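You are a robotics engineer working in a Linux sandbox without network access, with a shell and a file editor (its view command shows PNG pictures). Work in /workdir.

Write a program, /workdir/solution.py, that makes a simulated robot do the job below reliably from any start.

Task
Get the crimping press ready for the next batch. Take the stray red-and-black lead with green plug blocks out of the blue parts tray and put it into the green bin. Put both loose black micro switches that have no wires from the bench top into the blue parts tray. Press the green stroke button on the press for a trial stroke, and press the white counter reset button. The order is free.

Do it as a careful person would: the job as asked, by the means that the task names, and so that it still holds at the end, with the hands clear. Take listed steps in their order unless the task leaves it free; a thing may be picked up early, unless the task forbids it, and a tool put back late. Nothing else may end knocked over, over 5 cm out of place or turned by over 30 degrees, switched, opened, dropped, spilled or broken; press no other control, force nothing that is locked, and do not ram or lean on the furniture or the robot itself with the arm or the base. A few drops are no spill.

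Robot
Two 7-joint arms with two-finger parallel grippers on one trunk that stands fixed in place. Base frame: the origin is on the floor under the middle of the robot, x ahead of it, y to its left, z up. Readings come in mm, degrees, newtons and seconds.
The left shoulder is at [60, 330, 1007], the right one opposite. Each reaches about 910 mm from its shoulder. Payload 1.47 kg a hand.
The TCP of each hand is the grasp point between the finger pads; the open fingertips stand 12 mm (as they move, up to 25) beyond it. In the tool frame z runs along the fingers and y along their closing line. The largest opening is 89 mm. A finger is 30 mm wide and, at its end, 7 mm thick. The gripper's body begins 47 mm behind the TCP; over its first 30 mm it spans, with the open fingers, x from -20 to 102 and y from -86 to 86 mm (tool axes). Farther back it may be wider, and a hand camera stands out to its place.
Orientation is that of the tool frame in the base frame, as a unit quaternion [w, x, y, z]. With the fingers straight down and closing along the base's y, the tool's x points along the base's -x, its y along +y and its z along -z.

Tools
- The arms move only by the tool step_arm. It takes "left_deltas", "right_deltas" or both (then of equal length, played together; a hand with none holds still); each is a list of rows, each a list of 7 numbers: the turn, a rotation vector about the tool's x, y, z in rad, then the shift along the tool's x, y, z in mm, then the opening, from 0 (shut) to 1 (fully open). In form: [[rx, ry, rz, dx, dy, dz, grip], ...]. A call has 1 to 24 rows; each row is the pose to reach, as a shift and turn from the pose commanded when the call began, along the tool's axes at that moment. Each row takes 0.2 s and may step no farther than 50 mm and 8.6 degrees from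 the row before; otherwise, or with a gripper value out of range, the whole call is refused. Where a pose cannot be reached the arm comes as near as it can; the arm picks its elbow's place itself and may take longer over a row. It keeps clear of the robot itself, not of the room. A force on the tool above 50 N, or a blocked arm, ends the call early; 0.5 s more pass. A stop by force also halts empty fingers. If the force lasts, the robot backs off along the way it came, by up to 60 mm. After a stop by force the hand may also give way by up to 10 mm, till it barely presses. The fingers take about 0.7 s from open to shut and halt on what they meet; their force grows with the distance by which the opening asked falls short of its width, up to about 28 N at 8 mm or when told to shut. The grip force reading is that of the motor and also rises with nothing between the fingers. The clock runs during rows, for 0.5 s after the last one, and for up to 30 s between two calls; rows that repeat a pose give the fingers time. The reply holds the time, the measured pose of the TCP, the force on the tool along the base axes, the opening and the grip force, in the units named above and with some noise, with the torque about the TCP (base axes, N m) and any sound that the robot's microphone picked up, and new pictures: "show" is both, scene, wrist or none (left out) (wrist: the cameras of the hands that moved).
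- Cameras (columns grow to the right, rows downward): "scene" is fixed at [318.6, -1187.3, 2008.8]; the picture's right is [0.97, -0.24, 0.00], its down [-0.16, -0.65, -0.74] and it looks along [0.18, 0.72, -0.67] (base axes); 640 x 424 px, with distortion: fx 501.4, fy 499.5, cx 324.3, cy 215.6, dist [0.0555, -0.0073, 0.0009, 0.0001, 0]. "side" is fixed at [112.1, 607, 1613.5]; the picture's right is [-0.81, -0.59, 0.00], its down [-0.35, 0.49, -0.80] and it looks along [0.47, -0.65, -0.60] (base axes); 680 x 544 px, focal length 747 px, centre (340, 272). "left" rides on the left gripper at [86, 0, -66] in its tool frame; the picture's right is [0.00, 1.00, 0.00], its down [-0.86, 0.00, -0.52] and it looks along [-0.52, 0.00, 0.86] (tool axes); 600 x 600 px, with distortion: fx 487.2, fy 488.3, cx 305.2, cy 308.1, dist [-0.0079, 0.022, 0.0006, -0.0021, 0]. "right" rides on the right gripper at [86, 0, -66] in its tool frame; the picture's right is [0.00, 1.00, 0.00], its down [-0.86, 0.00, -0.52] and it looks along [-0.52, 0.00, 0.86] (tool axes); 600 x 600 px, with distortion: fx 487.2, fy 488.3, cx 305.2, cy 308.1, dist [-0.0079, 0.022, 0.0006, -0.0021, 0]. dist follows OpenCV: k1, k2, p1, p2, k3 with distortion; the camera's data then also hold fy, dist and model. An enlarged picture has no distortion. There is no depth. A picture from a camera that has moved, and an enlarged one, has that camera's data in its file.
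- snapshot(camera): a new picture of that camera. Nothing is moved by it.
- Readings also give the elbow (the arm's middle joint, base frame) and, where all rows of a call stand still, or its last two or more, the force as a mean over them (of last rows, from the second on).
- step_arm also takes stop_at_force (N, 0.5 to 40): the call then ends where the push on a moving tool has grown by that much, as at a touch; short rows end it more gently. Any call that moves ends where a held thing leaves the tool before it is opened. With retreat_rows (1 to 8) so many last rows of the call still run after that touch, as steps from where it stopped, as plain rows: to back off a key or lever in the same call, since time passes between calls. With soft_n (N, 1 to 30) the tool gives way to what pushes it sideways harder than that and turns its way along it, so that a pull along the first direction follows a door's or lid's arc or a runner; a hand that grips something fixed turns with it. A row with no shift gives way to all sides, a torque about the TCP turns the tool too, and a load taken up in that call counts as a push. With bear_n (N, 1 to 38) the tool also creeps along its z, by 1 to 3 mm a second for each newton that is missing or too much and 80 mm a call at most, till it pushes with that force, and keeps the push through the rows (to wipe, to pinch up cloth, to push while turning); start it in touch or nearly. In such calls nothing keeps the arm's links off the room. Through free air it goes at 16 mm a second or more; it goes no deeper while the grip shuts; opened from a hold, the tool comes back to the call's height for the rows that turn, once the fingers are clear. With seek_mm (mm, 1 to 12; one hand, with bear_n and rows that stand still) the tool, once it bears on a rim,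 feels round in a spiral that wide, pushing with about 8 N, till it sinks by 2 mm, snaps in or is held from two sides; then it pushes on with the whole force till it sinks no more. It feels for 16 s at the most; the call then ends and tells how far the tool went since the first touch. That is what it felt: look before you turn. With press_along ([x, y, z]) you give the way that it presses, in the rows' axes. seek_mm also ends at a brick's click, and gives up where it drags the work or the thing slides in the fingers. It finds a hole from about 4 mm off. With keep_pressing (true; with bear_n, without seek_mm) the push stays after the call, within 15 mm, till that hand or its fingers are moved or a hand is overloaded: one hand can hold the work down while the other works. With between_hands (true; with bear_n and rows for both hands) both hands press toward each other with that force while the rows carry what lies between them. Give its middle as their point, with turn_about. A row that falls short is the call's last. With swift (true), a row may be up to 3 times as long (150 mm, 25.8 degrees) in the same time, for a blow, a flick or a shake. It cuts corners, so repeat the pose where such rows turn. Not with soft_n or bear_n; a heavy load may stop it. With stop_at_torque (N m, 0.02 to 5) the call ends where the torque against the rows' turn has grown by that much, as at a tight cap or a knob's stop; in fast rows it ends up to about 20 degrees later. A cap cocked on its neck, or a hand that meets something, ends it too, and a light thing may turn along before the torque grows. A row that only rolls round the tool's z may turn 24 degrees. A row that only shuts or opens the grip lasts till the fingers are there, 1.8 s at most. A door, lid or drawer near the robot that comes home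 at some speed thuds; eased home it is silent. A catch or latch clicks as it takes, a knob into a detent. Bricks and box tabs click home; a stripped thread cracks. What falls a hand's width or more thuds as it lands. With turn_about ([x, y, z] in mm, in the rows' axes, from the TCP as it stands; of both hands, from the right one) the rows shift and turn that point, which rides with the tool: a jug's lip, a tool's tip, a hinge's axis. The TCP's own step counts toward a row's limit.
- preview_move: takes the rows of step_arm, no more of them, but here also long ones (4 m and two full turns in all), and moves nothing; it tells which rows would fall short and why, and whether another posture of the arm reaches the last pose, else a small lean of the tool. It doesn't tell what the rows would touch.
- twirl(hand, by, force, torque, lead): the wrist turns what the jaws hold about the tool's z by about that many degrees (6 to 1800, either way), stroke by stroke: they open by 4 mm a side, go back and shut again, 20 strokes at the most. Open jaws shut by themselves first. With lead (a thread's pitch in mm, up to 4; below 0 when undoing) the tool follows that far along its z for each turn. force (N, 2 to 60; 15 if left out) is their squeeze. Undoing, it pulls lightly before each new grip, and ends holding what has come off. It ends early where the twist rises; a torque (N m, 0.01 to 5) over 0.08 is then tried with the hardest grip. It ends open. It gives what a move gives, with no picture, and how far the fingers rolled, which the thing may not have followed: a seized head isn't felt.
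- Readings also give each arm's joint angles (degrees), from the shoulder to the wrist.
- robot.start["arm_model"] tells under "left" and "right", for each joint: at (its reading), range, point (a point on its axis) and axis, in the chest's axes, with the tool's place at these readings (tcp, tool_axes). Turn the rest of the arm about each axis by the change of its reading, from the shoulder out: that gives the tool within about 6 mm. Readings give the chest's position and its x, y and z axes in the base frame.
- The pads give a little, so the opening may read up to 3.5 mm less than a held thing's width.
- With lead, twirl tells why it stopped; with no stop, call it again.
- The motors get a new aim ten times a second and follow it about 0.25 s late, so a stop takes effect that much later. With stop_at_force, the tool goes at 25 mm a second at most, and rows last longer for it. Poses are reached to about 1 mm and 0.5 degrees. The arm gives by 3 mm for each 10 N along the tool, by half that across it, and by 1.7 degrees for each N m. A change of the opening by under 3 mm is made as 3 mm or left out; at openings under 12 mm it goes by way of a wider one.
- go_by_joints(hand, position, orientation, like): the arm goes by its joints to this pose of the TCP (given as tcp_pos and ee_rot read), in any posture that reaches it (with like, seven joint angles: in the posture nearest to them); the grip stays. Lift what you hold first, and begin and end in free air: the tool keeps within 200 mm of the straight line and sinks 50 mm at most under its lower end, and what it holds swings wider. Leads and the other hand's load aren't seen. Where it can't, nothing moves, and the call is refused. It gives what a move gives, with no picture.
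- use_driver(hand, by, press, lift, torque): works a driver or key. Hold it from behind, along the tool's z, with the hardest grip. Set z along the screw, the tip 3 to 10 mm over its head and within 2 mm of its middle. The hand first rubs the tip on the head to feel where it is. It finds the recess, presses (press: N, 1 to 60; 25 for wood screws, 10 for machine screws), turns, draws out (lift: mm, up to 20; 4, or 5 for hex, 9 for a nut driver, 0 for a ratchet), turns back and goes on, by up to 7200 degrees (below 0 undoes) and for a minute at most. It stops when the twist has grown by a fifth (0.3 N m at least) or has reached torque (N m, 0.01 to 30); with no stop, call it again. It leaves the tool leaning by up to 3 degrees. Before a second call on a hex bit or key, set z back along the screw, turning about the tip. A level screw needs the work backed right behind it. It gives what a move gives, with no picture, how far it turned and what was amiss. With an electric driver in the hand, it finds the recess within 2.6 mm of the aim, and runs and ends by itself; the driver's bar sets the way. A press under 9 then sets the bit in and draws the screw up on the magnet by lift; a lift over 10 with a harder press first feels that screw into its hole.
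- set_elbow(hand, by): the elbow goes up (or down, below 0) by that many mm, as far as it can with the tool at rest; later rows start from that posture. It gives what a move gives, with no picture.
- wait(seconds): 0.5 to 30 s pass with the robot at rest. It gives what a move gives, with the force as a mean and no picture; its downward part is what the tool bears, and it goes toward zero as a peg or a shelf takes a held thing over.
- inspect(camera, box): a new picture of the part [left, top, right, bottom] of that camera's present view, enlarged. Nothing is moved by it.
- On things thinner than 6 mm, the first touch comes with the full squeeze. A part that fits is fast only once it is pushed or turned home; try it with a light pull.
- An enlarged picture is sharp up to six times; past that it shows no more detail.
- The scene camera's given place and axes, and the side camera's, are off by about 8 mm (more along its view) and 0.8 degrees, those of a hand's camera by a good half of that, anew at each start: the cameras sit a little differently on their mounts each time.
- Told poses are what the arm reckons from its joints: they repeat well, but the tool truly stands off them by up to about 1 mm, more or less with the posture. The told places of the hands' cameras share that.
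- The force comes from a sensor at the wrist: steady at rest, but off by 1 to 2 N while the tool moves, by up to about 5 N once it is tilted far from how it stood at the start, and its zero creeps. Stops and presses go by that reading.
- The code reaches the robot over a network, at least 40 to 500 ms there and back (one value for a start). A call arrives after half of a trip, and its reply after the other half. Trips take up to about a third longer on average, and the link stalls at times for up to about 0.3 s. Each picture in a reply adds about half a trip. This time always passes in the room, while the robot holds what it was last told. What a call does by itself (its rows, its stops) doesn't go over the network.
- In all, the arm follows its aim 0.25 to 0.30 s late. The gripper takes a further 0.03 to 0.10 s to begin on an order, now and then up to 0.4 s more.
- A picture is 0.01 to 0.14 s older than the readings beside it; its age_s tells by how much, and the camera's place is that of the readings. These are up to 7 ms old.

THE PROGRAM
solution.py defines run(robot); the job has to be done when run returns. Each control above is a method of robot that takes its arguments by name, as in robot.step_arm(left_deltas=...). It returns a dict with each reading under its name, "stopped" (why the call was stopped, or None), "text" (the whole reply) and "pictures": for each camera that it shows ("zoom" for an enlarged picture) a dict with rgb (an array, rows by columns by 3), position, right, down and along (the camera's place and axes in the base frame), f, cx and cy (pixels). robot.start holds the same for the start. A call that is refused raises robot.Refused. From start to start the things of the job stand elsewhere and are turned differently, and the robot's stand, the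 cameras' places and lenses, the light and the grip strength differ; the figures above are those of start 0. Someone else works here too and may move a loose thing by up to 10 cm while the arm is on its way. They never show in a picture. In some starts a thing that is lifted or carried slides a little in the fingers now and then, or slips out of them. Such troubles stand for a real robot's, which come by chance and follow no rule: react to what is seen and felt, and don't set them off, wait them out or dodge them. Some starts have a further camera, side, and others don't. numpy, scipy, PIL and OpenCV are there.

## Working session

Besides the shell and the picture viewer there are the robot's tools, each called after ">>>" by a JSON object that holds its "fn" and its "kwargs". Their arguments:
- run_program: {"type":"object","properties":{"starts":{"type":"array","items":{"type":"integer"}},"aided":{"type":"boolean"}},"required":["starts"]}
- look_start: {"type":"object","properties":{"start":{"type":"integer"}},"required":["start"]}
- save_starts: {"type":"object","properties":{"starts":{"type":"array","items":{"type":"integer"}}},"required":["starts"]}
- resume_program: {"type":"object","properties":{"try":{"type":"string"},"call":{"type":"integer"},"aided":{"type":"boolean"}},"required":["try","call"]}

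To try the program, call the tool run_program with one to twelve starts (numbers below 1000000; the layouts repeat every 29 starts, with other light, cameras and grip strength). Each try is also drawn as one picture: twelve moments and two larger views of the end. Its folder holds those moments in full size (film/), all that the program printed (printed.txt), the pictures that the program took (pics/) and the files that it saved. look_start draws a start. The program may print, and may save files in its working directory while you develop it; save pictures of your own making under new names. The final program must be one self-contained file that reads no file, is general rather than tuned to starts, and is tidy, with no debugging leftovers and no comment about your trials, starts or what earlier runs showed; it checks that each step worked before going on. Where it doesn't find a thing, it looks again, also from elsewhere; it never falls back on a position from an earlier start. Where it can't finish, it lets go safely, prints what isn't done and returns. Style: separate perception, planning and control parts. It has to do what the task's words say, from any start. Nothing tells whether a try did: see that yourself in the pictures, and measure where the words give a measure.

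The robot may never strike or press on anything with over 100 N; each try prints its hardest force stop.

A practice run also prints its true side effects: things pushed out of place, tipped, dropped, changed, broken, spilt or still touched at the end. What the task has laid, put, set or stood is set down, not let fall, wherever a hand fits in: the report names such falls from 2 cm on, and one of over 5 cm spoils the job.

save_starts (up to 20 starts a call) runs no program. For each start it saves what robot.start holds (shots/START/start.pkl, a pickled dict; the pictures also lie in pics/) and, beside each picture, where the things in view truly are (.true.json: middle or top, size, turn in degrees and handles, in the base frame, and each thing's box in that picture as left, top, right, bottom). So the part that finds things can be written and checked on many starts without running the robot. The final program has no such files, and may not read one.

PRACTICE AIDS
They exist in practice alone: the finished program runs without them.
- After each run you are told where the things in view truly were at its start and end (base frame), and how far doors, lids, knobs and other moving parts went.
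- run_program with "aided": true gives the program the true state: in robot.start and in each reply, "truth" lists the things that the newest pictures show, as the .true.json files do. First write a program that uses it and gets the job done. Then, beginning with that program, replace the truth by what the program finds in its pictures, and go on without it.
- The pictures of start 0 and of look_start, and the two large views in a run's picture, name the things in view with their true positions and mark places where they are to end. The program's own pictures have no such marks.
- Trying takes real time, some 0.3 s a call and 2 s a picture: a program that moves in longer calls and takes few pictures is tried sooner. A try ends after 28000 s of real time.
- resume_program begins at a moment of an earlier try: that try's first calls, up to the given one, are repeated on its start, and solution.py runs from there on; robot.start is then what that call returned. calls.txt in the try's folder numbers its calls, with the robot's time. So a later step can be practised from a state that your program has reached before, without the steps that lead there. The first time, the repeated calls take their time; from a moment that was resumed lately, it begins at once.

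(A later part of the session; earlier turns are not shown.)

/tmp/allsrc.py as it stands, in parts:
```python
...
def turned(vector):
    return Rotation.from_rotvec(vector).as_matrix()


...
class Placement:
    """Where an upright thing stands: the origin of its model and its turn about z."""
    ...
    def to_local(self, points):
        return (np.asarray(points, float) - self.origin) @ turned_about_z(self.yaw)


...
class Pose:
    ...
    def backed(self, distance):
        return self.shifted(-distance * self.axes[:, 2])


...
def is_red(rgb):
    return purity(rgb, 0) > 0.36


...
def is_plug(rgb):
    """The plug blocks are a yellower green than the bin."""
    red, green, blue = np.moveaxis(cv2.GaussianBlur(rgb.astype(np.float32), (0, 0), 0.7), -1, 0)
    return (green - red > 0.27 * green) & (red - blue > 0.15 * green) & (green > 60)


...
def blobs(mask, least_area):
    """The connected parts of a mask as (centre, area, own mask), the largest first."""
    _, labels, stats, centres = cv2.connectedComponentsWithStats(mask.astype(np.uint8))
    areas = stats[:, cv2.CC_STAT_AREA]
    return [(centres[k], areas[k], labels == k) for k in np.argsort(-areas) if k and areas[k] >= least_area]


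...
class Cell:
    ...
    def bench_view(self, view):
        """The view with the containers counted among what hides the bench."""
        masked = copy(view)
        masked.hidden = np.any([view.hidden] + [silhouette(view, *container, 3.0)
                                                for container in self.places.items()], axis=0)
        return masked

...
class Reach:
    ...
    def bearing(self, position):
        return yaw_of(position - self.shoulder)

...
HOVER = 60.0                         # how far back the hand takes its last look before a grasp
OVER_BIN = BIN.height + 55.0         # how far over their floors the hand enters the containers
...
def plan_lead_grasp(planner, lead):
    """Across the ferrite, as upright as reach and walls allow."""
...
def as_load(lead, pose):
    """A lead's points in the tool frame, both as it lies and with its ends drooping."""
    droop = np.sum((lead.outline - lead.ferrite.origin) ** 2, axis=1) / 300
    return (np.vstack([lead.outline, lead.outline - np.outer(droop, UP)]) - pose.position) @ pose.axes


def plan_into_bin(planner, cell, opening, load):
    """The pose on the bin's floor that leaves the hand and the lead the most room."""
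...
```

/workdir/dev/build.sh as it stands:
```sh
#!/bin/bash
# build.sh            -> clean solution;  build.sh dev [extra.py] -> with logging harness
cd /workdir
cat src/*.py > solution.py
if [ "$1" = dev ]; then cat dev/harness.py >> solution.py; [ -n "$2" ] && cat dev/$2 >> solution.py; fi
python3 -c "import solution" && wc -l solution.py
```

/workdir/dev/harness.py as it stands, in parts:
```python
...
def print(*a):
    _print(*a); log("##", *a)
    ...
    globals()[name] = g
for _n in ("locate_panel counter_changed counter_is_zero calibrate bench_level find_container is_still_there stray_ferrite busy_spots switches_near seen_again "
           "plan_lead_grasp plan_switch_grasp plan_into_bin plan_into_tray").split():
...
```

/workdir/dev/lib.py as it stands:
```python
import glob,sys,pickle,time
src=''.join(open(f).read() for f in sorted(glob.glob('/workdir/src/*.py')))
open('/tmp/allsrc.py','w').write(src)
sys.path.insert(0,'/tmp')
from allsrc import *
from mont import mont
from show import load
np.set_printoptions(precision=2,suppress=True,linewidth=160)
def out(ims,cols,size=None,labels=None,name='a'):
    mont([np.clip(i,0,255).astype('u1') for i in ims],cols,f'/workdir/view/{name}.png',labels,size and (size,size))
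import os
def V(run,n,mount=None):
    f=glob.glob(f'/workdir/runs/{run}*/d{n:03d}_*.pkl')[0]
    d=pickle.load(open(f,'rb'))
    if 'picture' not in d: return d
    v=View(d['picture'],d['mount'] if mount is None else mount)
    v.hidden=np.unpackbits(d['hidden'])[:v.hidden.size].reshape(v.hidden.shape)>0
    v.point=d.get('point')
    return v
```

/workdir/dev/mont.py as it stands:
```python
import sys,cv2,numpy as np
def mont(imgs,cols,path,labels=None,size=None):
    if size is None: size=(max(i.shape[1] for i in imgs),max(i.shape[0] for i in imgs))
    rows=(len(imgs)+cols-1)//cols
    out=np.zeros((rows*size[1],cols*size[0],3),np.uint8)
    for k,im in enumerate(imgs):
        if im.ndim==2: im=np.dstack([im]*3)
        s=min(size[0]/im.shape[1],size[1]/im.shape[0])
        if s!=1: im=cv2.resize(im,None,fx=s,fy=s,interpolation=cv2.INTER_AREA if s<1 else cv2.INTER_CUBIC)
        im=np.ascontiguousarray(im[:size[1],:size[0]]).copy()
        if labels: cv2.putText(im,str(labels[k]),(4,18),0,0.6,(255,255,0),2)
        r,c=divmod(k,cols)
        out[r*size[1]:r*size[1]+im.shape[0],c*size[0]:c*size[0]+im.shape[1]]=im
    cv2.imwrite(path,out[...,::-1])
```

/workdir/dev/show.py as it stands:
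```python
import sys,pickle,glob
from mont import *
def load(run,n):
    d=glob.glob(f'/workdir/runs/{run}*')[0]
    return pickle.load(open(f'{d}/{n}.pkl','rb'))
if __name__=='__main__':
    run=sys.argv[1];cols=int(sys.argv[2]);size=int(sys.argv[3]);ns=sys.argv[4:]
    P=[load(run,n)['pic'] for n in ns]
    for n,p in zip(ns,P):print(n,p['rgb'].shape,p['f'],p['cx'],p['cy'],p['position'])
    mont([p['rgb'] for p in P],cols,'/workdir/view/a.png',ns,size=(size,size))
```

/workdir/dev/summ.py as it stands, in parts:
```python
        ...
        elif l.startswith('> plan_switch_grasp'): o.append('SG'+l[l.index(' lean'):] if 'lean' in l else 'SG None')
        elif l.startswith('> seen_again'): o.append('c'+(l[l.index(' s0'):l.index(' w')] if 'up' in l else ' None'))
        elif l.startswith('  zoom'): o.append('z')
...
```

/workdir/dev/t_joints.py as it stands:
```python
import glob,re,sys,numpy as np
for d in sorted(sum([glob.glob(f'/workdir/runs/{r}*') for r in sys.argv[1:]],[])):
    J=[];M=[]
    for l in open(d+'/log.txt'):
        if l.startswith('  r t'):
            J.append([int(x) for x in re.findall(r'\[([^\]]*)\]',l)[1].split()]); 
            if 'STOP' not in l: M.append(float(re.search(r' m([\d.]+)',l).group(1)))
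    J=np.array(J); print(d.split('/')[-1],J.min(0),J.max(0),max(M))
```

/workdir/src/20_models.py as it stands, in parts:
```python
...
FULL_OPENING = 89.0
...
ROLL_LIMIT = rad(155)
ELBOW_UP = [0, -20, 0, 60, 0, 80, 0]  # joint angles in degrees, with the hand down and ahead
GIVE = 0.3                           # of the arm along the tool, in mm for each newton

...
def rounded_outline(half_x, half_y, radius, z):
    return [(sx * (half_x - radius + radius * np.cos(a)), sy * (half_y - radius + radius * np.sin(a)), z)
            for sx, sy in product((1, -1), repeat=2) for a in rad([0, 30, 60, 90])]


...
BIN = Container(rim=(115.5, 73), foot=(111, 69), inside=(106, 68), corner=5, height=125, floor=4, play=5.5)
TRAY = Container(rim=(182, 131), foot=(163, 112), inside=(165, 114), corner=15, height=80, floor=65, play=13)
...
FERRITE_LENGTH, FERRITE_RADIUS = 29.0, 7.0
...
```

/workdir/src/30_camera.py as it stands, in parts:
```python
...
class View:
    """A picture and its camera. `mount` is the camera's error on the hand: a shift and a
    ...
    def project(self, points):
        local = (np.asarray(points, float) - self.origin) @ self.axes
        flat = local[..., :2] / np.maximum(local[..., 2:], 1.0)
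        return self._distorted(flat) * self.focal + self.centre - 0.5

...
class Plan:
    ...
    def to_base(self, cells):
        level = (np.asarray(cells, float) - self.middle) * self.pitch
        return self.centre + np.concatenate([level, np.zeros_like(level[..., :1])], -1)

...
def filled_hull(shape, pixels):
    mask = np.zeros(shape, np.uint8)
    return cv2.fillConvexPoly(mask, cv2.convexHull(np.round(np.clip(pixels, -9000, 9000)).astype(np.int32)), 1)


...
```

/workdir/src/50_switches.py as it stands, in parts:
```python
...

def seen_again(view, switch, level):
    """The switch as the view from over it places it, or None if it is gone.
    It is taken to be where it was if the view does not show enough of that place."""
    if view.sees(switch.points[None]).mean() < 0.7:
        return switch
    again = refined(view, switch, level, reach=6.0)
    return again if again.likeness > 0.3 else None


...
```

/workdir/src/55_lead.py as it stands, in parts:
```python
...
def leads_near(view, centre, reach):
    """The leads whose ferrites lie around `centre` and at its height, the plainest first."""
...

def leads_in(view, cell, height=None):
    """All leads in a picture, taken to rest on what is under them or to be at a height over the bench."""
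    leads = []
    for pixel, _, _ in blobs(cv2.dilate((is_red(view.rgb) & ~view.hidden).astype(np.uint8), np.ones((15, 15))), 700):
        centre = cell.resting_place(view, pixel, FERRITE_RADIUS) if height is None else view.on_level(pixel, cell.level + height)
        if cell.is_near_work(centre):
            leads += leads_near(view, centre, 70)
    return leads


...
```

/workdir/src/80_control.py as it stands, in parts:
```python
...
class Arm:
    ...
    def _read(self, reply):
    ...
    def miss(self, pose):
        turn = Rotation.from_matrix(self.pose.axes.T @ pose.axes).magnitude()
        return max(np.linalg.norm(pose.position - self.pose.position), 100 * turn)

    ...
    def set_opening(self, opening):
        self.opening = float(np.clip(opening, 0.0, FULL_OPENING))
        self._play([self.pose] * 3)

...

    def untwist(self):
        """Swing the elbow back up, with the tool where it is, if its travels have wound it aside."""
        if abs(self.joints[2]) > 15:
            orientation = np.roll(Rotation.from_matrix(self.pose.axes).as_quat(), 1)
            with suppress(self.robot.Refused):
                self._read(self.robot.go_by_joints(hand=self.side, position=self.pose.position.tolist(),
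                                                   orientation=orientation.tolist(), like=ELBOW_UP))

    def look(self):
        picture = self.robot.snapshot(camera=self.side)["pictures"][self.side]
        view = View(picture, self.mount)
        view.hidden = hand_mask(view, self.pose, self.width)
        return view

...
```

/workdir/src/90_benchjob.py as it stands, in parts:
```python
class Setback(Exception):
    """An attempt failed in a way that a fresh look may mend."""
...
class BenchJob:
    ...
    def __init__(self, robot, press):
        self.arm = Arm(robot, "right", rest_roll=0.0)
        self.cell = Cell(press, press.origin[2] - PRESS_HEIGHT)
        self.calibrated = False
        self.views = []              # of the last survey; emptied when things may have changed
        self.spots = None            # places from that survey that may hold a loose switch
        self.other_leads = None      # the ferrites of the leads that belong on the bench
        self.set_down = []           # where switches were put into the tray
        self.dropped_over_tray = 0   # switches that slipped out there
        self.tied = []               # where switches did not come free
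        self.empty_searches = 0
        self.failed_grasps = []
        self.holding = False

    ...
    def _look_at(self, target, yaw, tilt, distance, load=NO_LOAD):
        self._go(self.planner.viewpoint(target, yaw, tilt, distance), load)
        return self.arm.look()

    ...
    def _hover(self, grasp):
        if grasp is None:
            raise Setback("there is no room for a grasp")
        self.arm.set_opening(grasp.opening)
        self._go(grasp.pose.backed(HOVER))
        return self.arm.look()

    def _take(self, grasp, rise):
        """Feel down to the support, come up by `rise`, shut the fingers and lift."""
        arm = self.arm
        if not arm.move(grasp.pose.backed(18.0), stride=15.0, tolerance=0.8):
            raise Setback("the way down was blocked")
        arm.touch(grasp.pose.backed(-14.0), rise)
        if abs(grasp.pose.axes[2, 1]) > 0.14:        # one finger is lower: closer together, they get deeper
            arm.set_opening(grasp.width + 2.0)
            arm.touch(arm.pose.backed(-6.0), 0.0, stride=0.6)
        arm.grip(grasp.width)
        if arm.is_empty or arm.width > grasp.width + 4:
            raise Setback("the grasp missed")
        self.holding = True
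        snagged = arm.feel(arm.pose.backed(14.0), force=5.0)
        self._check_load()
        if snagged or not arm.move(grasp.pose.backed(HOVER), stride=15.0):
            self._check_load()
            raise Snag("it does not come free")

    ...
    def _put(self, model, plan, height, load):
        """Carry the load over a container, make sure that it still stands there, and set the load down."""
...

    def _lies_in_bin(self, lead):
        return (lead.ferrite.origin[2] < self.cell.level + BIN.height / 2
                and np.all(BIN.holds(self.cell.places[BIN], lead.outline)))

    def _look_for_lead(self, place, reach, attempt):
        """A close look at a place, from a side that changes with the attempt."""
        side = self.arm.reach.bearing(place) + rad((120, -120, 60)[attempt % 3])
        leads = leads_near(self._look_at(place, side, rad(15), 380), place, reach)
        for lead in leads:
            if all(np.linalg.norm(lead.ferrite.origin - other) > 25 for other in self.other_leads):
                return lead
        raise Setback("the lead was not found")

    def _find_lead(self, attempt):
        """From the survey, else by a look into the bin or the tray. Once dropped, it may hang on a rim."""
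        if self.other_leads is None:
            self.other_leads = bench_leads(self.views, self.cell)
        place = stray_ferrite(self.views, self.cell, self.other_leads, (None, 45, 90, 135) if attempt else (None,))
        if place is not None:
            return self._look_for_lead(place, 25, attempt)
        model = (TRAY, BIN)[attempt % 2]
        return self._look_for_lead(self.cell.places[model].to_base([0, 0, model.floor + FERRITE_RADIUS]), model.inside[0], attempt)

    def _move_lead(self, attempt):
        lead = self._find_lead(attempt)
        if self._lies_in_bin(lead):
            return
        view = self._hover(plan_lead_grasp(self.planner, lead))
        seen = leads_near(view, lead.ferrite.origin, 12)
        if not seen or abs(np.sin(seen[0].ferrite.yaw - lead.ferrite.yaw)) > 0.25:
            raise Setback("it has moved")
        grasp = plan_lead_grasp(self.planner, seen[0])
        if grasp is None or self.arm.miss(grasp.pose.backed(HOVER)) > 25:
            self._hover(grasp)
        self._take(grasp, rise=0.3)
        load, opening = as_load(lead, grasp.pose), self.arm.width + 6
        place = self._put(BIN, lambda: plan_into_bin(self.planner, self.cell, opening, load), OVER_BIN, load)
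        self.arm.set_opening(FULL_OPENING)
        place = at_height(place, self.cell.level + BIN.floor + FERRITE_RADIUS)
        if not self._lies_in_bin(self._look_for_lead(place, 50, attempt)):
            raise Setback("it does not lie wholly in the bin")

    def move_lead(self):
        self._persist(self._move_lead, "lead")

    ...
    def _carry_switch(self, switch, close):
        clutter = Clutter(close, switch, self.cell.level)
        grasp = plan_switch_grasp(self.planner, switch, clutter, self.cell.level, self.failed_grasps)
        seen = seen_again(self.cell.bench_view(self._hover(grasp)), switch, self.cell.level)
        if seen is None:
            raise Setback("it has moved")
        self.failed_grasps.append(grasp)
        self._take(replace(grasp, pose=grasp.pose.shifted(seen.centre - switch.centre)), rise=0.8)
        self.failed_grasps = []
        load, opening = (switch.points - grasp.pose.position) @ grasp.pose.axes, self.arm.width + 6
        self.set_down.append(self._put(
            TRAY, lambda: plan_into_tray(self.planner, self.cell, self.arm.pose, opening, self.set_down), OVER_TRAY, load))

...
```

>>> {"fn": "run_program", "kwargs": {"starts": [25,17,23,3,9,6,19,28], "aided": true}}

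```text
start 25: the program ran to its end; ended at 260 s after 99 calls; force stops 0; side effects: none; picture: runs/009_start25/film.png
truly, at the start (base frame, mm): ferrite of the front lead middle [736.0, -70.0, 822.0], turned -68.0 degrees; parts bin middle [541.0, -556.0, 812.0], turned 78.0 degrees; spare micro switch middle [459.0, -165.0, 753.0], turned -141.0 degrees; parts tray middle [754.0, -39.0, 790.0], turned -79.0 degrees; spare micro switch middle [656.0, -307.0, 753.0], turned -65.0 degrees; stroke button middle [610.0, 198.0, 1128.0], slid to -0.0 (shut 0.0, open 4.0); counter reset button middle [610.0, 248.0, 1128.0], slid to -0.0 (shut 0.0, open 4.0); press power switch middle [606.0, 299.0, 1128.0], turned to 90.0 degrees (shut 0.0, open 90.0); terminal reel middle [569.0, 300.0, 1500.0], turned to 0.0 degrees (shut -190.0, open 360.0); press ram middle [619.0, 237.0, 944.0], slid to 0.0 (shut 0.0, open 30.0)
truly, at the end (base frame, mm): ferrite of the front lead middle [528.0, -553.0, 761.0], turned 0.0 degrees; parts bin middle [541.0, -556.0, 812.0], turned 78.0 degrees; spare micro switch middle [459.0, -165.0, 753.0], turned -141.0 degrees; parts tray middle [754.0, -39.0, 790.0], turned -79.0 degrees; spare micro switch middle [656.0, -307.0, 753.0], turned -65.0 degrees; stroke button middle [610.0, 198.0, 1128.0], slid to -0.0 (shut 0.0, open 4.0); counter reset button middle [610.0, 248.0, 1128.0], slid to -0.0 (shut 0.0, open 4.0); press power switch middle [606.0, 299.0, 1128.0], turned to 90.0 degrees (shut 0.0, open 90.0); terminal reel middle [569.0, 300.0, 1500.0], turned to 0.0 degrees (shut -190.0, open 360.0)
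truly, parts that move: stroke button slides from 0 (shut) to 4 (open) mm: -0 at the start, -0 to -0 on the way, -0 at the end; counter reset button slides from 0 (shut) to 4 (open) mm: -0 at the start, -0 to -0 on the way, -0 at the end; press power switch turns from 0 (shut) to 90 (open) degrees: 90 at the start, 90 to 90 on the way, 90 at the end; terminal reel turns from -190 (shut) to 360 (open) degrees: 0 at the start, 0 to 0 on the way, 0 at the end; press ram slides from 0 (shut) to 30 (open) mm: 0 at the start, 0 to 0 on the way, 0 at the end; sixteenth switch lever turns from 0 (shut) to 16 (open) degrees: -0 at the start, -0 to -0 on the way, -0 at the end; ninth switch lever turns from 0 (shut) to 16 (open) degrees: -0 at the start, -0 to -0 on the way, -0 at the end; seventh switch lever turns from 0 (shut) to 16 (open) degrees: -0 at the start, -0 to -0 on the way, -0 at the end
drop tray 15 [ 663.1 -185.1  977.2]
lead: it slipped out of the fingers

start 17: the program ran to its end; ended at 310 s after 102 calls; force stops 0; side effects: none; picture: runs/009_start17/film.png
truly, at the start (base frame, mm): ferrite of the front lead middle [778.0, -64.0, 822.0], turned -76.0 degrees; parts bin middle [573.0, -563.0, 812.0], turned -169.0 degrees; spare micro switch middle [624.0, -276.0, 753.0], turned -106.0 degrees; parts tray middle [804.0, -39.0, 790.0], turned -79.0 degrees; spare micro switch middle [705.0, -294.0, 753.0], turned 31.0 degrees; stroke button middle [660.0, 198.0, 1128.0], slid to -0.0 (shut 0.0, open 4.0); counter reset button middle [660.0, 248.0, 1128.0], slid to -0.0 (shut 0.0, open 4.0); press power switch middle [656.0, 299.0, 1128.0], turned to 90.0 degrees (shut 0.0, open 90.0); terminal reel middle [619.0, 300.0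, 1500.0], turned to 0.0 degrees (shut -190.0, open 360.0); press ram middle [669.0, 237.0, 944.0], slid to 0.0 (shut 0.0, open 30.0)
truly, at the end (base frame, mm): ferrite of the front lead middle [575.0, -565.0, 761.0], turned 95.0 degrees; parts bin middle [573.0, -563.0, 812.0], turned -169.0 degrees; spare micro switch middle [624.0, -276.0, 753.0], turned -106.0 degrees; parts tray middle [804.0, -39.0, 790.0], turned -79.0 degrees; spare micro switch middle [704.0, -294.0, 753.0], turned 30.0 degrees; stroke button middle [660.0, 198.0, 1128.0], slid to -0.0 (shut 0.0, open 4.0); counter reset button middle [660.0, 248.0, 1128.0], slid to -0.0 (shut 0.0, open 4.0); press power switch middle [656.0, 299.0, 1128.0], turned to 90.0 degrees (shut 0.0, open 90.0)
truly, parts that move: stroke button slides from 0 (shut) to 4 (open) mm: -0 at the start, -0 to -0 on the way, -0 at the end; counter reset button slides from 0 (shut) to 4 (open) mm: -0 at the start, -0 to -0 on the way, -0 at the end; press power switch turns from 0 (shut) to 90 (open) degrees: 90 at the start, 90 to 90 on the way, 90 at the end; terminal reel turns from -190 (shut) to 360 (open) degrees: 0 at the start, 0 to 0 on the way, 0 at the end; press ram slides from 0 (shut) to 30 (open) mm: 0 at the start, 0 to 0 on the way, 0 at the end; ninth switch lever turns from 0 (shut) to 16 (open) degrees: -0 at the start, -0 to -0 on the way, -0 at the end; seventh switch lever turns from 0 (shut) to 16 (open) degrees: -0 at the start, -0 to -0 on the way, -0 at the end; fourteenth switch lever turns from 0 (shut) to 16 (open) degrees: -0 at the start, -0 to -0 on the way, -0 at the end
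drop tray -15 [ 690.4 -224.2  979.2]
lead: it slipped out of the fingers

start 23: the program ran to its end; ended at 240 s after 94 calls; force stops 0; side effects: none; picture: runs/009_start23/film.png
truly, at the start (base frame, mm): ferrite of the front lead middle [670.0, -69.0, 822.0], turned -70.0 degrees; parts bin middle [494.0, -599.0, 812.0], turned -102.0 degrees; spare micro switch middle [379.0, -319.0, 753.0], turned 173.0 degrees; parts tray middle [704.0, -39.0, 790.0], turned -78.0 degrees; spare micro switch middle [427.0, -158.0, 753.0], turned -100.0 degrees; stroke button middle [560.0, 198.0, 1128.0], slid to -0.0 (shut 0.0, open 4.0); counter reset button middle [560.0, 248.0, 1128.0], slid to -0.0 (shut 0.0, open 4.0); press power switch middle [556.0, 299.0, 1128.0], turned to 90.0 degrees (shut 0.0, open 90.0); terminal reel middle [519.0, 300.0, 1500.0], turned to 0.0 degrees (shut -190.0, open 360.0); press ram middle [569.0, 237.0, 944.0], slid to 0.0 (shut 0.0, open 30.0)
truly, at the end (base frame, mm): ferrite of the front lead middle [506.0, -605.0, 761.0], turned 162.0 degrees; parts bin middle [494.0, -599.0, 812.0], turned -102.0 degrees; spare micro switch middle [379.0, -319.0, 753.0], turned 173.0 degrees; parts tray middle [704.0, -39.0, 790.0], turned -78.0 degrees; spare micro switch middle [427.0, -158.0, 753.0], turned -100.0 degrees; stroke button middle [560.0, 198.0, 1128.0], slid to -0.0 (shut 0.0, open 4.0); counter reset button middle [560.0, 248.0, 1128.0], slid to -0.0 (shut 0.0, open 4.0); press power switch middle [556.0, 299.0, 1128.0], turned to 90.0 degrees (shut 0.0, open 90.0); terminal reel middle [519.0, 300.0, 1500.0], turned to 0.0 degrees (shut -190.0, open 360.0); press ram middle [569.0,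 237.0, 944.0], slid to 0.0 (shut 0.0, open 30.0); check sheet middle [646.0, 415.0, 951.0], turned -92.0 degrees
truly, parts that move: stroke button slides from 0 (shut) to 4 (open) mm: -0 at the start, -0 to -0 on the way, -0 at the end; counter reset button slides from 0 (shut) to 4 (open) mm: -0 at the start, -0 to -0 on the way, -0 at the end; press power switch turns from 0 (shut) to 90 (open) degrees: 90 at the start, 90 to 90 on the way, 90 at the end; terminal reel turns from -190 (shut) to 360 (open) degrees: 0 at the start, 0 to 0 on the way, 0 at the end; press ram slides from 0 (shut) to 30 (open) mm: 0 at the start, 0 to 0 on the way, 0 at the end; ninth switch lever turns from 0 (shut) to 16 (open) degrees: -0 at the start, -0 to -0 on the way, -0 at the end; fourteenth switch lever turns from 0 (shut) to 16 (open) degrees: -0 at the start, -0 to -0 on the way, -0 at the end; first switch lever turns from 0 (shut) to 16 (open) degrees: -0 at the start, -0 to -0 on the way, -0 at the end
drop tray -70 [ 589.7 -322.1  961.6]
lead: it slipped out of the fingers

start 3: the program ran to its end; ended at 654 s after 208 calls; force stops 0; side effects: lead core was dropped, not set down; ferrite of the front lead was let fall 20 cm into its place; picture: runs/009_start3/film.png
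truly, at the start (base frame, mm): ferrite of the front lead middle [724.0, -19.0, 822.0], turned -69.0 degrees; parts bin middle [513.0, -557.0, 812.0], turned -162.0 degrees; spare micro switch middle [602.0, -340.0, 753.0], turned -93.0 degrees; parts tray middle [754.0, 11.0, 790.0], turned -78.0 degrees; spare micro switch middle [552.0, -335.0, 753.0], turned 147.0 degrees; stroke button middle [610.0, 248.0, 1128.0], slid to -0.0 (shut 0.0, open 4.0); counter reset button middle [610.0, 298.0, 1128.0], slid to -0.0 (shut 0.0, open 4.0); press power switch middle [606.0, 349.0, 1128.0], turned to 90.0 degrees (shut 0.0, open 90.0); terminal reel middle [569.0, 350.0, 1500.0], turned to 0.0 degrees (shut -190.0, open 360.0); press ram middle [619.0, 287.0, 944.0], slid to 0.0 (shut 0.0, open 30.0)
truly, at the end (base frame, mm): ferrite of the front lead middle [570.0, -415.0, 757.0], turned 148.0 degrees; parts bin middle [513.0, -557.0, 813.0], turned -161.0 degrees; spare micro switch middle [602.0, -340.0, 753.0], turned -93.0 degrees; parts tray middle [754.0, 11.0, 790.0], turned -78.0 degrees; spare micro switch middle [552.0, -335.0, 753.0], turned 147.0 degrees; stroke button middle [610.0, 248.0, 1128.0], slid to -0.0 (shut 0.0, open 4.0); counter reset button middle [610.0, 298.0, 1128.0], slid to -0.0 (shut 0.0, open 4.0); press power switch middle [606.0, 349.0, 1128.0], turned to 90.0 degrees (shut 0.0, open 90.0); terminal reel middle [569.0, 350.0, 1500.0], turned to 0.0 degrees (shut -190.0, open 360.0); plug block middle [468.0, -426.0, 757.0], turned 172.0 degrees; plug block middle [486.0, -412.0, 754.0], turned -169.0 degrees; black wire middle [519.0, -417.0, 754.0]; red wire middle [527.0, -406.0, 754.0]; press ram middle [619.0, 287.0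, 944.0], slid to 0.0 (shut 0.0, open 30.0)
truly, parts that move: stroke button slides from 0 (shut) to 4 (open) mm: -0 at the start, -0 to -0 on the way, -0 at the end; counter reset button slides from 0 (shut) to 4 (open) mm: -0 at the start, -0 to -0 on the way, -0 at the end; press power switch turns from 0 (shut) to 90 (open) degrees: 90 at the start, 90 to 90 on the way, 90 at the end; terminal reel turns from -190 (shut) to 360 (open) degrees: 0 at the start, 0 to 0 on the way, 0 at the end; press ram slides from 0 (shut) to 30 (open) mm: 0 at the start, 0 to 0 on the way, 0 at the end; sixteenth switch lever turns from 0 (shut) to 16 (open) degrees: -0 at the start, -0 to -0 on the way, -0 at the end; ninth switch lever turns from 0 (shut) to 16 (open) degrees: -0 at the start, -0 to -0 on the way, -0 at the end; seventh switch lever turns from 0 (shut) to 16 (open) degrees: -0 at the start, -0 to -0 on the way, -0 at the end
drop bin -25 [ 565.7 -408.   975.6]
lead: it slipped out of the fingers
lead: it has moved
lead: it has moved
lead: it has moved
lead: it has moved
lead: it has moved
lead: it has moved
Not done gave up after 7 attempts

start 9: the program ran to its end; ended at 561 s after 171 calls; force stops 0; side effects: lead core was dropped, not set down; ferrite of the front lead was let fall 17 cm into its place; picture: runs/009_start9/film.png
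truly, at the start (base frame, mm): ferrite of the front lead middle [668.0, -70.0, 822.0], turned -66.0 degrees; parts bin middle [446.0, -437.0, 812.0], turned -90.0 degrees; spare micro switch middle [370.0, -163.0, 753.0], turned -79.0 degrees; parts tray middle [704.0, -39.0, 790.0], turned -78.0 degrees; spare micro switch middle [409.0, -302.0, 753.0], turned 103.0 degrees; stroke button middle [560.0, 198.0, 1128.0], slid to -0.0 (shut 0.0, open 4.0); counter reset button middle [560.0, 248.0, 1128.0], slid to -0.0 (shut 0.0, open 4.0); terminal reel middle [519.0, 300.0, 1500.0], turned to 0.0 degrees (shut -190.0, open 360.0); press power switch middle [556.0, 299.0, 1128.0], turned to 90.0 degrees (shut 0.0, open 90.0)
truly, at the end (base frame, mm): ferrite of the front lead middle [500.0, -408.0, 768.0], turned -146.0 degrees; parts bin middle [446.0, -437.0, 812.0], turned -90.0 degrees; spare micro switch middle [370.0, -163.0, 753.0], turned -79.0 degrees; parts tray middle [704.0, -39.0, 790.0], turned -78.0 degrees; spare micro switch middle [409.0, -302.0, 753.0], turned 103.0 degrees; stroke button middle [560.0, 198.0, 1128.0], slid to -0.0 (shut 0.0, open 4.0); counter reset button middle [560.0, 248.0, 1128.0], slid to -0.0 (shut 0.0, open 4.0); press power switch middle [556.0, 299.0, 1128.0], turned to 90.0 degrees (shut 0.0, open 90.0); terminal reel middle [519.0, 300.0, 1500.0], turned to 0.0 degrees (shut -190.0, open 360.0); black wire middle [469.0, -449.0, 764.0]; plug block middle [446.0, -472.0, 763.0], turned -127.0 degrees; red wire middle [471.0, -439.0, 757.0]; plug block middle [435.0, -488.0, 763.0], turned -139.0 degrees; press ram middle [569.0, 237.0, 944.0], slid to 0.0 (shut 0.0, open 30.0); check sheet middle [646.0, 415.0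, 951.0], turned -92.0 degrees
truly, parts that move: stroke button slides from 0 (shut) to 4 (open) mm: -0 at the start, -0 to -0 on the way, -0 at the end; counter reset button slides from 0 (shut) to 4 (open) mm: -0 at the start, -0 to -0 on the way, -0 at the end; terminal reel turns from -190 (shut) to 360 (open) degrees: 0 at the start, 0 to 0 on the way, 0 at the end; press power switch turns from 0 (shut) to 90 (open) degrees: 90 at the start, 90 to 90 on the way, 90 at the end; press ram slides from 0 (shut) to 30 (open) mm: 0 at the start, 0 to 0 on the way, 0 at the end; ninth switch lever turns from 0 (shut) to 16 (open) degrees: -0 at the start, -0 to -0 on the way, -0 at the end; seventh switch lever turns from 0 (shut) to 16 (open) degrees: -0 at the start, -0 to -0 on the way, -0 at the end; eighth switch lever turns from 0 (shut) to 16 (open) degrees: -0 at the start, -0 to -0 on the way, -0 at the end
drop bin 0 [ 497.3 -363.9  960.6]
lead: it slipped out of the fingers
lead: there is no room for a grasp
lead: the lead was not found
lead: there is no room for a grasp
lead: there is no room for a grasp
lead: the lead was not found
lead: the lead was not found
Not done gave up after 7 attempts

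start 6: the program ran to its end; ended at 212 s after 72 calls; force stops 0; side effects: lead core was dropped, not set down; ferrite of the front lead was let fall 18 cm into its place; picture: runs/009_start6/film.png
truly, at the start (base frame, mm): ferrite of the front lead middle [674.0, -115.0, 822.0], turned -74.0 degrees; parts bin middle [484.0, -512.0, 812.0], turned 77.0 degrees; spare micro switch middle [388.0, -218.0, 753.0], turned 46.0 degrees; parts tray middle [705.0, -89.0, 790.0], turned -78.0 degrees; spare micro switch middle [370.0, -266.0, 753.0], turned 48.0 degrees; stroke button middle [560.0, 148.0, 1128.0], slid to -0.0 (shut 0.0, open 4.0); counter reset button middle [560.0, 198.0, 1128.0], slid to -0.0 (shut 0.0, open 4.0); press power switch middle [556.0, 249.0, 1128.0], turned to 90.0 degrees (shut 0.0, open 90.0); terminal reel middle [519.0, 250.0, 1500.0], turned to 0.0 degrees (shut -190.0, open 360.0); press ram middle [569.0, 187.0, 944.0], slid to 0.0 (shut 0.0, open 30.0)
truly, at the end (base frame, mm): ferrite of the front lead middle [507.0, -477.0, 761.0], turned 178.0 degrees; parts bin middle [484.0, -512.0, 812.0], turned 77.0 degrees; spare micro switch middle [388.0, -218.0, 753.0], turned 46.0 degrees; parts tray middle [705.0, -89.0, 790.0], turned -78.0 degrees; spare micro switch middle [370.0, -266.0, 753.0], turned 48.0 degrees; stroke button middle [560.0, 148.0, 1128.0], slid to -0.0 (shut 0.0, open 4.0); counter reset button middle [560.0, 198.0, 1128.0], slid to -0.0 (shut 0.0, open 4.0); press power switch middle [556.0, 249.0, 1128.0], turned to 90.0 degrees (shut 0.0, open 90.0); terminal reel middle [519.0, 250.0, 1500.0], turned to 0.0 degrees (shut -190.0, open 360.0); tenth switch lever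 middle [406.0, -181.0, 753.0], turned to -0.0 degrees (shut 0.0, open 16.0); micro switch middle [468.0, -206.0, 753.0], turned -60.0 degrees; micro switch middle [406.0, -167.0, 755.0], turned -92.0 degrees; check sheet middle [646.0, 365.0, 951.0], turned -92.0 degrees; red wire middle [466.0, -491.0, 758.0]; black wire middle [464.0, -504.0, 758.0]; plug block middle [436.0, -520.0, 758.0], turned -135.0 degrees
truly, parts that move: stroke button slides from 0 (shut) to 4 (open) mm: -0 at the start, -0 to -0 on the way, -0 at the end; counter reset button slides from 0 (shut) to 4 (open) mm: -0 at the start, -0 to -0 on the way, -0 at the end; press power switch turns from 0 (shut) to 90 (open) degrees: 90 at the start, 90 to 90 on the way, 90 at the end; terminal reel turns from -190 (shut) to 360 (open) degrees: 0 at the start, 0 to 0 on the way, 0 at the end; press ram slides from 0 (shut) to 30 (open) mm: 0 at the start, 0 to 0 on the way, 0 at the end; ninth switch lever turns from 0 (shut) to 16 (open) degrees: -0 at the start, -0 to -0 on the way, -0 at the end; fourteenth switch lever turns from 0 (shut) to 16 (open) degrees: -0 at the start, -0 to -0 on the way, -0 at the end; first switch lever turns from 0 (shut) to 16 (open) degrees: -0 at the start, -0 to -0 on the way, -0 at the end
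drop bin 25 [ 502.  -469.8  958.8]
lead: it slipped out of the fingers

start 19: the program ran to its end; ended at 553 s after 167 calls; force stops 0; side effects: lead core was dropped, not set down; ferrite of the front lead was let fall 17 cm into its place; picture: runs/009_start19/film.png
truly, at the start (base frame, mm): ferrite of the front lead middle [725.0, -65.0, 822.0], turned -74.0 degrees; parts bin middle [537.0, -531.0, 812.0], turned -70.0 degrees; spare micro switch middle [452.0, -188.0, 753.0], turned 99.0 degrees; parts tray middle [755.0, -39.0, 790.0], turned -78.0 degrees; spare micro switch middle [432.0, -119.0, 753.0], turned 157.0 degrees; stroke button middle [610.0, 198.0, 1128.0], slid to -0.0 (shut 0.0, open 4.0); counter reset button middle [610.0, 248.0, 1128.0], slid to -0.0 (shut 0.0, open 4.0); press power switch middle [606.0, 299.0, 1128.0], turned to 90.0 degrees (shut 0.0, open 90.0); terminal reel middle [569.0, 300.0, 1500.0], turned to 0.0 degrees (shut -190.0, open 360.0); press ram middle [619.0, 237.0, 944.0], slid to 0.0 (shut 0.0, open 30.0)
truly, at the end (base frame, mm): ferrite of the front lead middle [583.0, -478.0, 769.0], turned -122.0 degrees; parts bin middle [537.0, -531.0, 812.0], turned -70.0 degrees; spare micro switch middle [452.0, -188.0, 753.0], turned 99.0 degrees; parts tray middle [755.0, -39.0, 790.0], turned -78.0 degrees; spare micro switch middle [432.0, -119.0, 753.0], turned 157.0 degrees; stroke button middle [610.0, 198.0, 1128.0], slid to -0.0 (shut 0.0, open 4.0); counter reset button middle [610.0, 248.0, 1128.0], slid to -0.0 (shut 0.0, open 4.0); press power switch middle [606.0, 299.0, 1128.0], turned to 90.0 degrees (shut 0.0, open 90.0); terminal reel middle [569.0, 300.0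, 1500.0], turned to 0.0 degrees (shut -190.0, open 360.0); black wire end of the front lead middle [614.0, -446.0, 830.0], turned 53.0 degrees; red wire end of the front lead middle [616.0, -433.0, 827.0], turned 65.0 degrees; red wire middle [602.0, -455.0, 799.0]; black wire middle [600.0, -458.0, 799.0]
truly, parts that move: stroke button slides from 0 (shut) to 4 (open) mm: -0 at the start, -0 to -0 on the way, -0 at the end; counter reset button slides from 0 (shut) to 4 (open) mm: -0 at the start, -0 to -0 on the way, -0 at the end; press power switch turns from 0 (shut) to 90 (open) degrees: 90 at the start, 90 to 90 on the way, 90 at the end; terminal reel turns from -190 (shut) to 360 (open) degrees: 0 at the start, 0 to 0 on the way, 0 at the end; press ram slides from 0 (shut) to 30 (open) mm: 0 at the start, 0 to 0 on the way, 0 at the end; sixteenth switch lever turns from 0 (shut) to 16 (open) degrees: -0 at the start, -0 to -0 on the way, -0 at the end; ninth switch lever turns from 0 (shut) to 16 (open) degrees: -0 at the start, -0 to -0 on the way, -0 at the end; seventh switch lever turns from 0 (shut) to 16 (open) degrees: -0 at the start, -0 to -0 on the way, -0 at the end
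drop bin 0 [ 569.6 -444.8  957.9]
lead: it slipped out of the fingers
lead: the lead was not found
lead: the lead was not found
lead: the lead was not found
lead: the lead was not found
lead: the lead was not found
lead: the lead was not found
Not done gave up after 7 attempts

start 28: the program ran to its end; ended at 200 s after 71 calls; force stops 0; side effects: lead core was dropped, not set down; ferrite of the front lead was let fall 18 cm into its place; picture: runs/009_start28/film.png
truly, at the start (base frame, mm): ferrite of the front lead middle [720.0, -69.0, 822.0], turned -72.0 degrees; parts bin middle [516.0, -427.0, 812.0], turned 27.0 degrees; spare micro switch middle [424.0, -247.0, 753.0], turned -11.0 degrees; parts tray middle [754.0, -39.0, 790.0], turned -78.0 degrees; spare micro switch middle [481.0, -205.0, 753.0], turned -137.0 degrees; stroke button middle [610.0, 198.0, 1128.0], slid to -0.0 (shut 0.0, open 4.0); counter reset button middle [610.0, 248.0, 1128.0], slid to -0.0 (shut 0.0, open 4.0); press power switch middle [606.0, 299.0, 1128.0], turned to 90.0 degrees (shut 0.0, open 90.0); terminal reel middle [569.0, 300.0, 1500.0], turned to 0.0 degrees (shut -190.0, open 360.0); press ram middle [619.0, 237.0, 944.0], slid to 0.0 (shut 0.0, open 30.0)
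truly, at the end (base frame, mm): ferrite of the front lead middle [542.0, -385.0, 761.0], turned 139.0 degrees; parts bin middle [516.0, -427.0, 813.0], turned 27.0 degrees; spare micro switch middle [424.0, -247.0, 753.0], turned -11.0 degrees; parts tray middle [754.0, -39.0, 790.0], turned -78.0 degrees; spare micro switch middle [481.0, -205.0, 753.0], turned -137.0 degrees; stroke button middle [610.0, 198.0, 1128.0], slid to -0.0 (shut 0.0, open 4.0); counter reset button middle [610.0, 248.0, 1128.0], slid to -0.0 (shut 0.0, open 4.0); press power switch middle [606.0, 299.0, 1128.0], turned to 90.0 degrees (shut 0.0, open 90.0); plug block middle [439.0, -379.0, 761.0], turned 162.0 degrees; plug block middle [459.0, -371.0, 758.0], turned -175.0 degrees; black wire middle [492.0, -379.0, 758.0]; red wire middle [501.0, -369.0, 758.0]; terminal reel middle [569.0, 300.0, 1500.0], turned to 0.0 degrees (shut -190.0, open 360.0)
truly, parts that move: stroke button slides from 0 (shut) to 4 (open) mm: -0 at the start, -0 to -0 on the way, -0 at the end; counter reset button slides from 0 (shut) to 4 (open) mm: -0 at the start, -0 to -0 on the way, -0 at the end; press power switch turns from 0 (shut) to 90 (open) degrees: 90 at the start, 90 to 90 on the way, 90 at the end; terminal reel turns from -190 (shut) to 360 (open) degrees: 0 at the start, 0 to 0 on the way, 0 at the end; press ram slides from 0 (shut) to 30 (open) mm: 0 at the start, 0 to 0 on the way, 0 at the end; sixteenth switch lever turns from 0 (shut) to 16 (open) degrees: -0 at the start, -0 to -0 on the way, -0 at the end; ninth switch lever turns from 0 (shut) to 16 (open) degrees: -0 at the start, -0 to -0 on the way, -0 at the end; fourteenth switch lever turns from 0 (shut) to 16 (open) degrees: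 -0 at the start, -0 to -0 on the way, -0 at the end
drop bin 25 [ 540.7 -375.1  961.2]
lead: it slipped out of the fingers
```

```bash
cd /workdir
for s in 3 9 19; do grep -E -B1 'look_for_lead|not found|has moved' runs/009_start$s/log.txt | grep -E 'look ' | head -4 | tr '\n' ' '; echo; done; grep -h untwist runs/009*/log.txt | head -5 | cut -c1-200; python3 dev/t_joints.py 009
```

```text
  look 14   look 24   look 25   look 34 
  look 14   look 25   look 34   look 43 
  look 14   look 24   look 33   look 42 
> untwist [ 21. -32. -13. 114.  -7.  98.   8.] [ 21. -32. -13. 114.  -7.  98.   8.] [ 360.  -329.9 1156.3] 
> untwist [ 43. -37. -26. 113. -15. 100.  19.] [-53. -40.  31. 113.  20. 102. -25.] [ 360.4 -329.8 1157.9] 
> untwist [ 17. -32. -11. 114.  -6.  98.   7.] [ 17. -32. -11. 114.  -6.  98.   7.] [ 360.3 -329.8 1157.6] 
> untwist [ 29. -34. -18. 114. -10.  98.  12.] [-52. -40.  30. 113.  19. 102. -24.] [ 360.4 -329.3 1156.3] 
> untwist [-20. -32.  12. 114.   7.  97.  -9.] [-20. -32.  12. 114.   7.  97.  -9.] [ 360.  -331.4 1157.5] 
009_start17 [ -74  -37  -60   40  -78   39 -161] [ 72  65  90 130  22 119 152] 2.6
009_start19 [ -36  -34  -60   48  -20   57 -141] [ 67  58  41 114  21 113 150] 2.2
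009_start23 [-116  -38  -51   53  -57   32 -148] [ 53  52  92 126  22 120 134] 2.4
009_start25 [ -77  -40  -48   40  -33   43 -139] [ 53  64  57 131  32 124 147] 2.5
009_start28 [-122  -68  -39   44  -16   60 -160] [ 39  58  75 137  48 118 109] 2.5
009_start3 [-115  -42  -69   41  -40   56 -156] [ 72  62 145 135  24 120 126] 2.8
009_start6 [ -80  -48  -52   50  -18   55 -159] [ 51  44  68 146  19 124 129] 2.3
009_start9 [ -47  -42 -142   55  -24   51 -144] [ 97  62  43 133  40 120 145] 3.1
```

```bash
cd /workdir/dev && cat > /tmp/v6.py <<'E'
import sys; sys.path.insert(0,'/workdir/dev')
from lib import *
ims=[V('009_start3',24).rgb,V('009_start3',25).rgb,V('009_start9',25).rgb,V('009_start9',34).rgb,V('009_start19',33).rgb,V('009_start19',24).rgb]
out(ims,3,450)
E
python3 /tmp/v6.py
```

```text
(no output)
```

View /workdir/view/a.png

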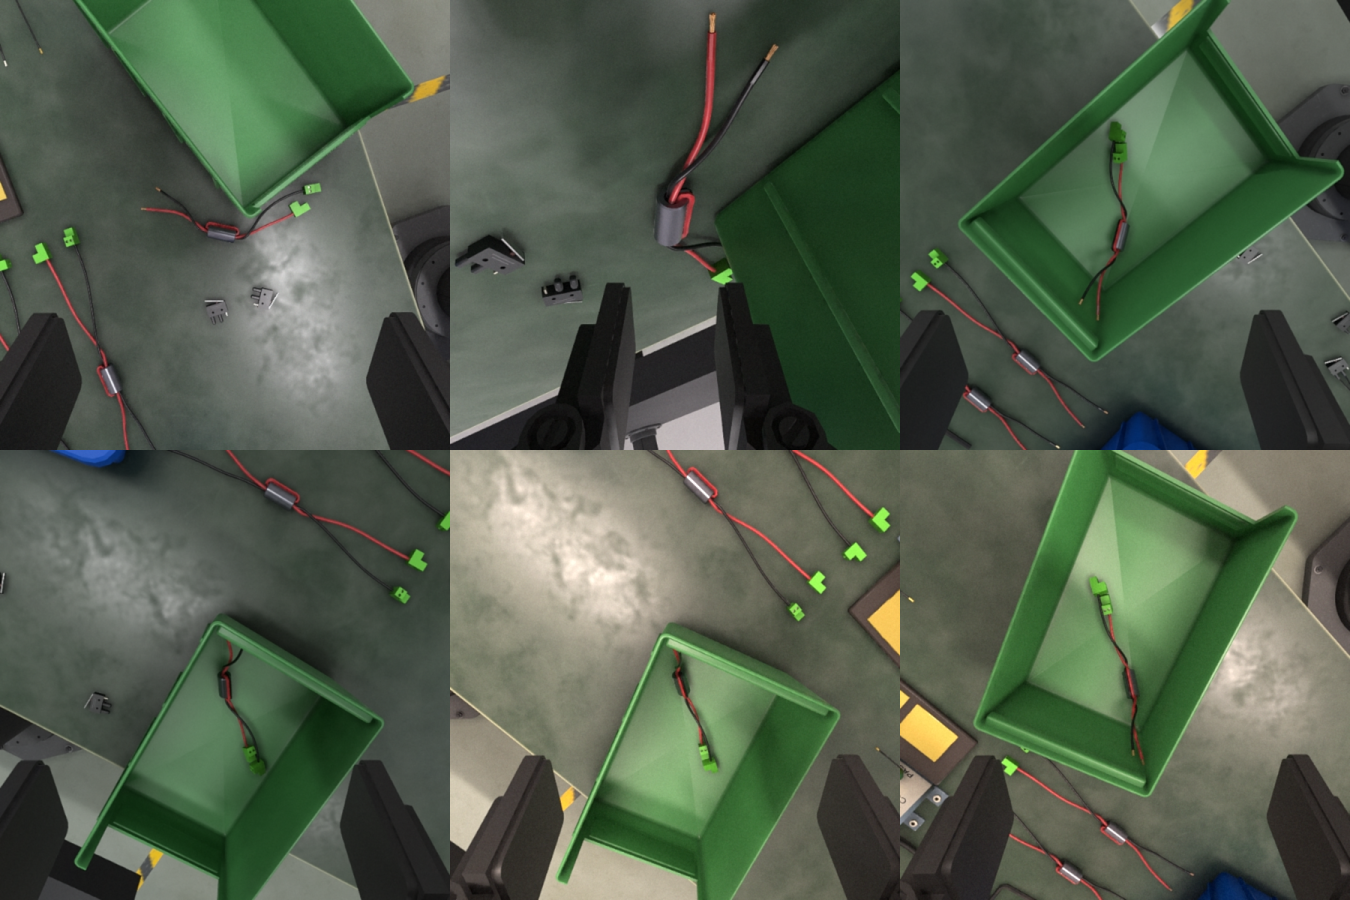

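```bash
cd /workdir && python3 - <<'E'
def sub(f,a,b):
    s=open(f).read(); assert s.count(a)==1,(f,a,s.count(a)); open(f,'w').write(s.replace(a,b))
f='src/55_lead.py'
s=open(f).read()+'''def lies_in_bin(view, placement):
    """Whether a view from over the bin shows a lead that nowhere reaches over a wall.
    One end wall is only half as high as the others."""
    (x, y), shape = BIN.rim, view.rgb.shape[:2]
    within = np.all([filled_hull(shape, view.project(placement.to_base(rounded_outline(x, half_y, 0.0, z))))
                     for half_y, z in ((y, BIN.height), (2 * y, BIN.height / 2))], axis=0)
    red = is_red(view.rgb) & ~view.hidden
    coloured = red | is_plug(view.rgb) & ~view.hidden
    joined = cv2.dilate(coloured.astype(np.uint8), np.ones((13, 13)))
    parts = [part for _, _, part in blobs(joined, 0) if np.sum(part & red & within) > 20]
    inside = [part for part in parts if np.sum(part & coloured & ~within) < 8]
    return len(inside) == len(parts) and sum(np.sum(part & red) for part in inside) > 60


'''
open(f,'w').write(s)
f='src/80_control.py'
s=open(f).read(); a=s.index('    def untwist'); b=s.index('    def look(')
s=s[:a]+'''    def untwist(self):
        """Swing the elbow back up, with the tool where it is, if its travels have wound it aside."""
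        if abs(self.joints[2]) > 10:
            with suppress(self.robot.Refused):
                self._read(self.robot.set_elbow(hand=self.side, by=300))

'''+s[b:]
open(f,'w').write(s)
sub('src/20_models.py','''ELBOW_UP = [0, -20, 0, 60, 0, 80, 0]  # joint angles in degrees, with the hand down and ahead
''','')
f='src/90_benchjob.py'
s=open(f).read()
a=s.index('    def _lies_in_bin'); b=s.index('    def _look_for_lead')
s=s[:a]+'''    def _lead_is_in_bin(self):
        placement = self.cell.places[BIN]
        self.arm.set_opening(FULL_OPENING)
        side = self.arm.reach.bearing(placement.origin)
        return lies_in_bin(self._look_at(placement.origin, side, 0.0, 440), placement)

'''+s[b:]
a=s.index('    def _move_lead'); b=s.index('    def move_lead')
s=s[:a]+'''    def _move_lead(self, attempt):
        if attempt and self._lead_is_in_bin():
            return
        lead = self._find_lead(attempt)
        view = self._hover(plan_lead_grasp(self.planner, lead))
        grasp = plan_lead_grasp(self.planner, self._latest(lead, lead_again(view, lead), lead.ferrite.origin))
        if grasp is None or self.arm.miss(grasp.pose.backed(HOVER)) > 25:
            self._hover(grasp)
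        self._take(grasp, rise=0.3)
        load, opening = as_load(lead, grasp.pose), self.arm.width + 6
        self._put(BIN, lambda: plan_into_bin(self.planner, self.cell, opening, load), OVER_BIN, load)
        if not self._lead_is_in_bin():
            raise Setback("it does not lie wholly in the bin")

'''+s[b:]
s=s.replace('''    def _take(self, grasp, rise):''','''    def _latest(self, sighting, again, place):
        """The sighting from over a thing. Without one the thing has been moved, unless it was
        missed there before and then found again: in that case the earlier sighting stands."""
        if again is None and all(np.linalg.norm(place - other) > 10 for other in self.missed):
            self.missed.append(place)
            raise Setback("it has moved")
        return again or sighting

    def _take(self, grasp, rise):''')
s=s.replace('''        seen = seen_again(self.cell.bench_view(self._hover(grasp)), switch, self.cell.level)
        if seen is None:
            raise Setback("it has moved")
''','''        view = self.cell.bench_view(self._hover(grasp))
        seen = self._latest(switch, switch_again(view, switch, self.cell.level), switch.centre)
''')
s=s.replace('''        self.tied = []               # where''','''        self.missed = []             # where the look from over a thing did not show it
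        self.tied = []               # where''')
s=s.replace('''        model = (TRAY, BIN)[attempt % 2]
        return self._look_for_lead(self.cell.places[model].to_base([0, 0, model.floor + FERRITE_RADIUS]), model.inside[0], attempt)
''','''        return self._look_for_lead(self.cell.places[TRAY].to_base([0, 0, TRAY.floor + FERRITE_RADIUS]), TRAY.inside[0], attempt)
''').replace('From the survey, else by a look into the bin or the tray.','From the survey, else by a look into the tray.')
open(f,'w').write(s)
sub('src/50_switches.py','def seen_again','def switch_again')
sub('src/55_lead.py','''def leads_in(''','''def lead_again(view, lead):
    """The lead as the view from over it places it, or None if it is gone or turned."""
    return next((again for again in leads_near(view, lead.ferrite.origin, 12)
                 if abs(np.sin(again.ferrite.yaw - lead.ferrite.yaw)) < 0.25), None)


def leads_in(''')
sub('dev/harness.py','seen_again','switch_again lead_again lies_in_bin')
sub('dev/summ.py',"'> seen_again'","'> switch_again'")
E
cat > dev/t_inbin.py <<'E'
from lib import *
import re
for d in sorted(glob.glob('/workdir/runs/00[89]*')):
    c=pickle.load(open(sorted(glob.glob(d+'/d*_cal.pkl'))[-1],'rb')); p=Placement(*c['places']['bin']); o=[]
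    for f in sorted(glob.glob(d+'/d*_look_right.pkl')):
        n=int(os.path.basename(f)[1:4]); v=V(d.split('/')[-1]+'/'[:0],n,c['mount']) if 0 else None
        q=pickle.load(open(f,'rb')); v=View(q['picture'],c['mount']); v.hidden=np.unpackbits(q['hidden'])[:v.hidden.size].reshape(v.hidden.shape)>0
        off=np.abs(p.to_local(v.origin))
        if off[0]<130 and off[1]<110 and off[2]>330: o.append(f'{n}:{int(lies_in_bin(v,p))}')
    print(d.split('/')[-1],*o)
E
cd dev; python3 t_inbin.py
```

```text
008_start11 13:0 20:1
008_start20 13:0 20:1
008_start27 20:1 31:1
008_start61 13:0 20:1 23:1
008_start67 15:0 20:1 32:1
008_start68 20:1
008_start70 13:0 20:1
008_start71 13:0 20:1 23:1
008_start73 12:0 15:0 20:1
008_start75 13:0 20:1
008_start76 20:1 23:1 32:1
008_start8 13:0 20:1
009_start17 21:0 27:1
009_start19 24:0 42:1 51:0
009_start23 10:0 27:1
009_start25 27:1
009_start28 12:0 22:1 24:1
009_start3 10:0 20:0 22:0 24:0 30:0 32:0 40:0 50:0 52:0 54:0 60:0 62:0 70:0
009_start6 12:0 20:1 24:1
009_start9 22:1 23:1 25:1 31:1 40:1 43:1 49:1 50:1 52:1 58:1 61:1 67:1 70:1
```

```bash
cd /workdir && sed -i 's/^CASES = .*/CASES = [("tray", 0), ("tray", -35), ("bin", -12), ("bin", -25), ("bin", -5), ("bin", -45)]/' dev/x4.py && dev/build.sh dev x4.py
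```

```text
1793 solution.py
```

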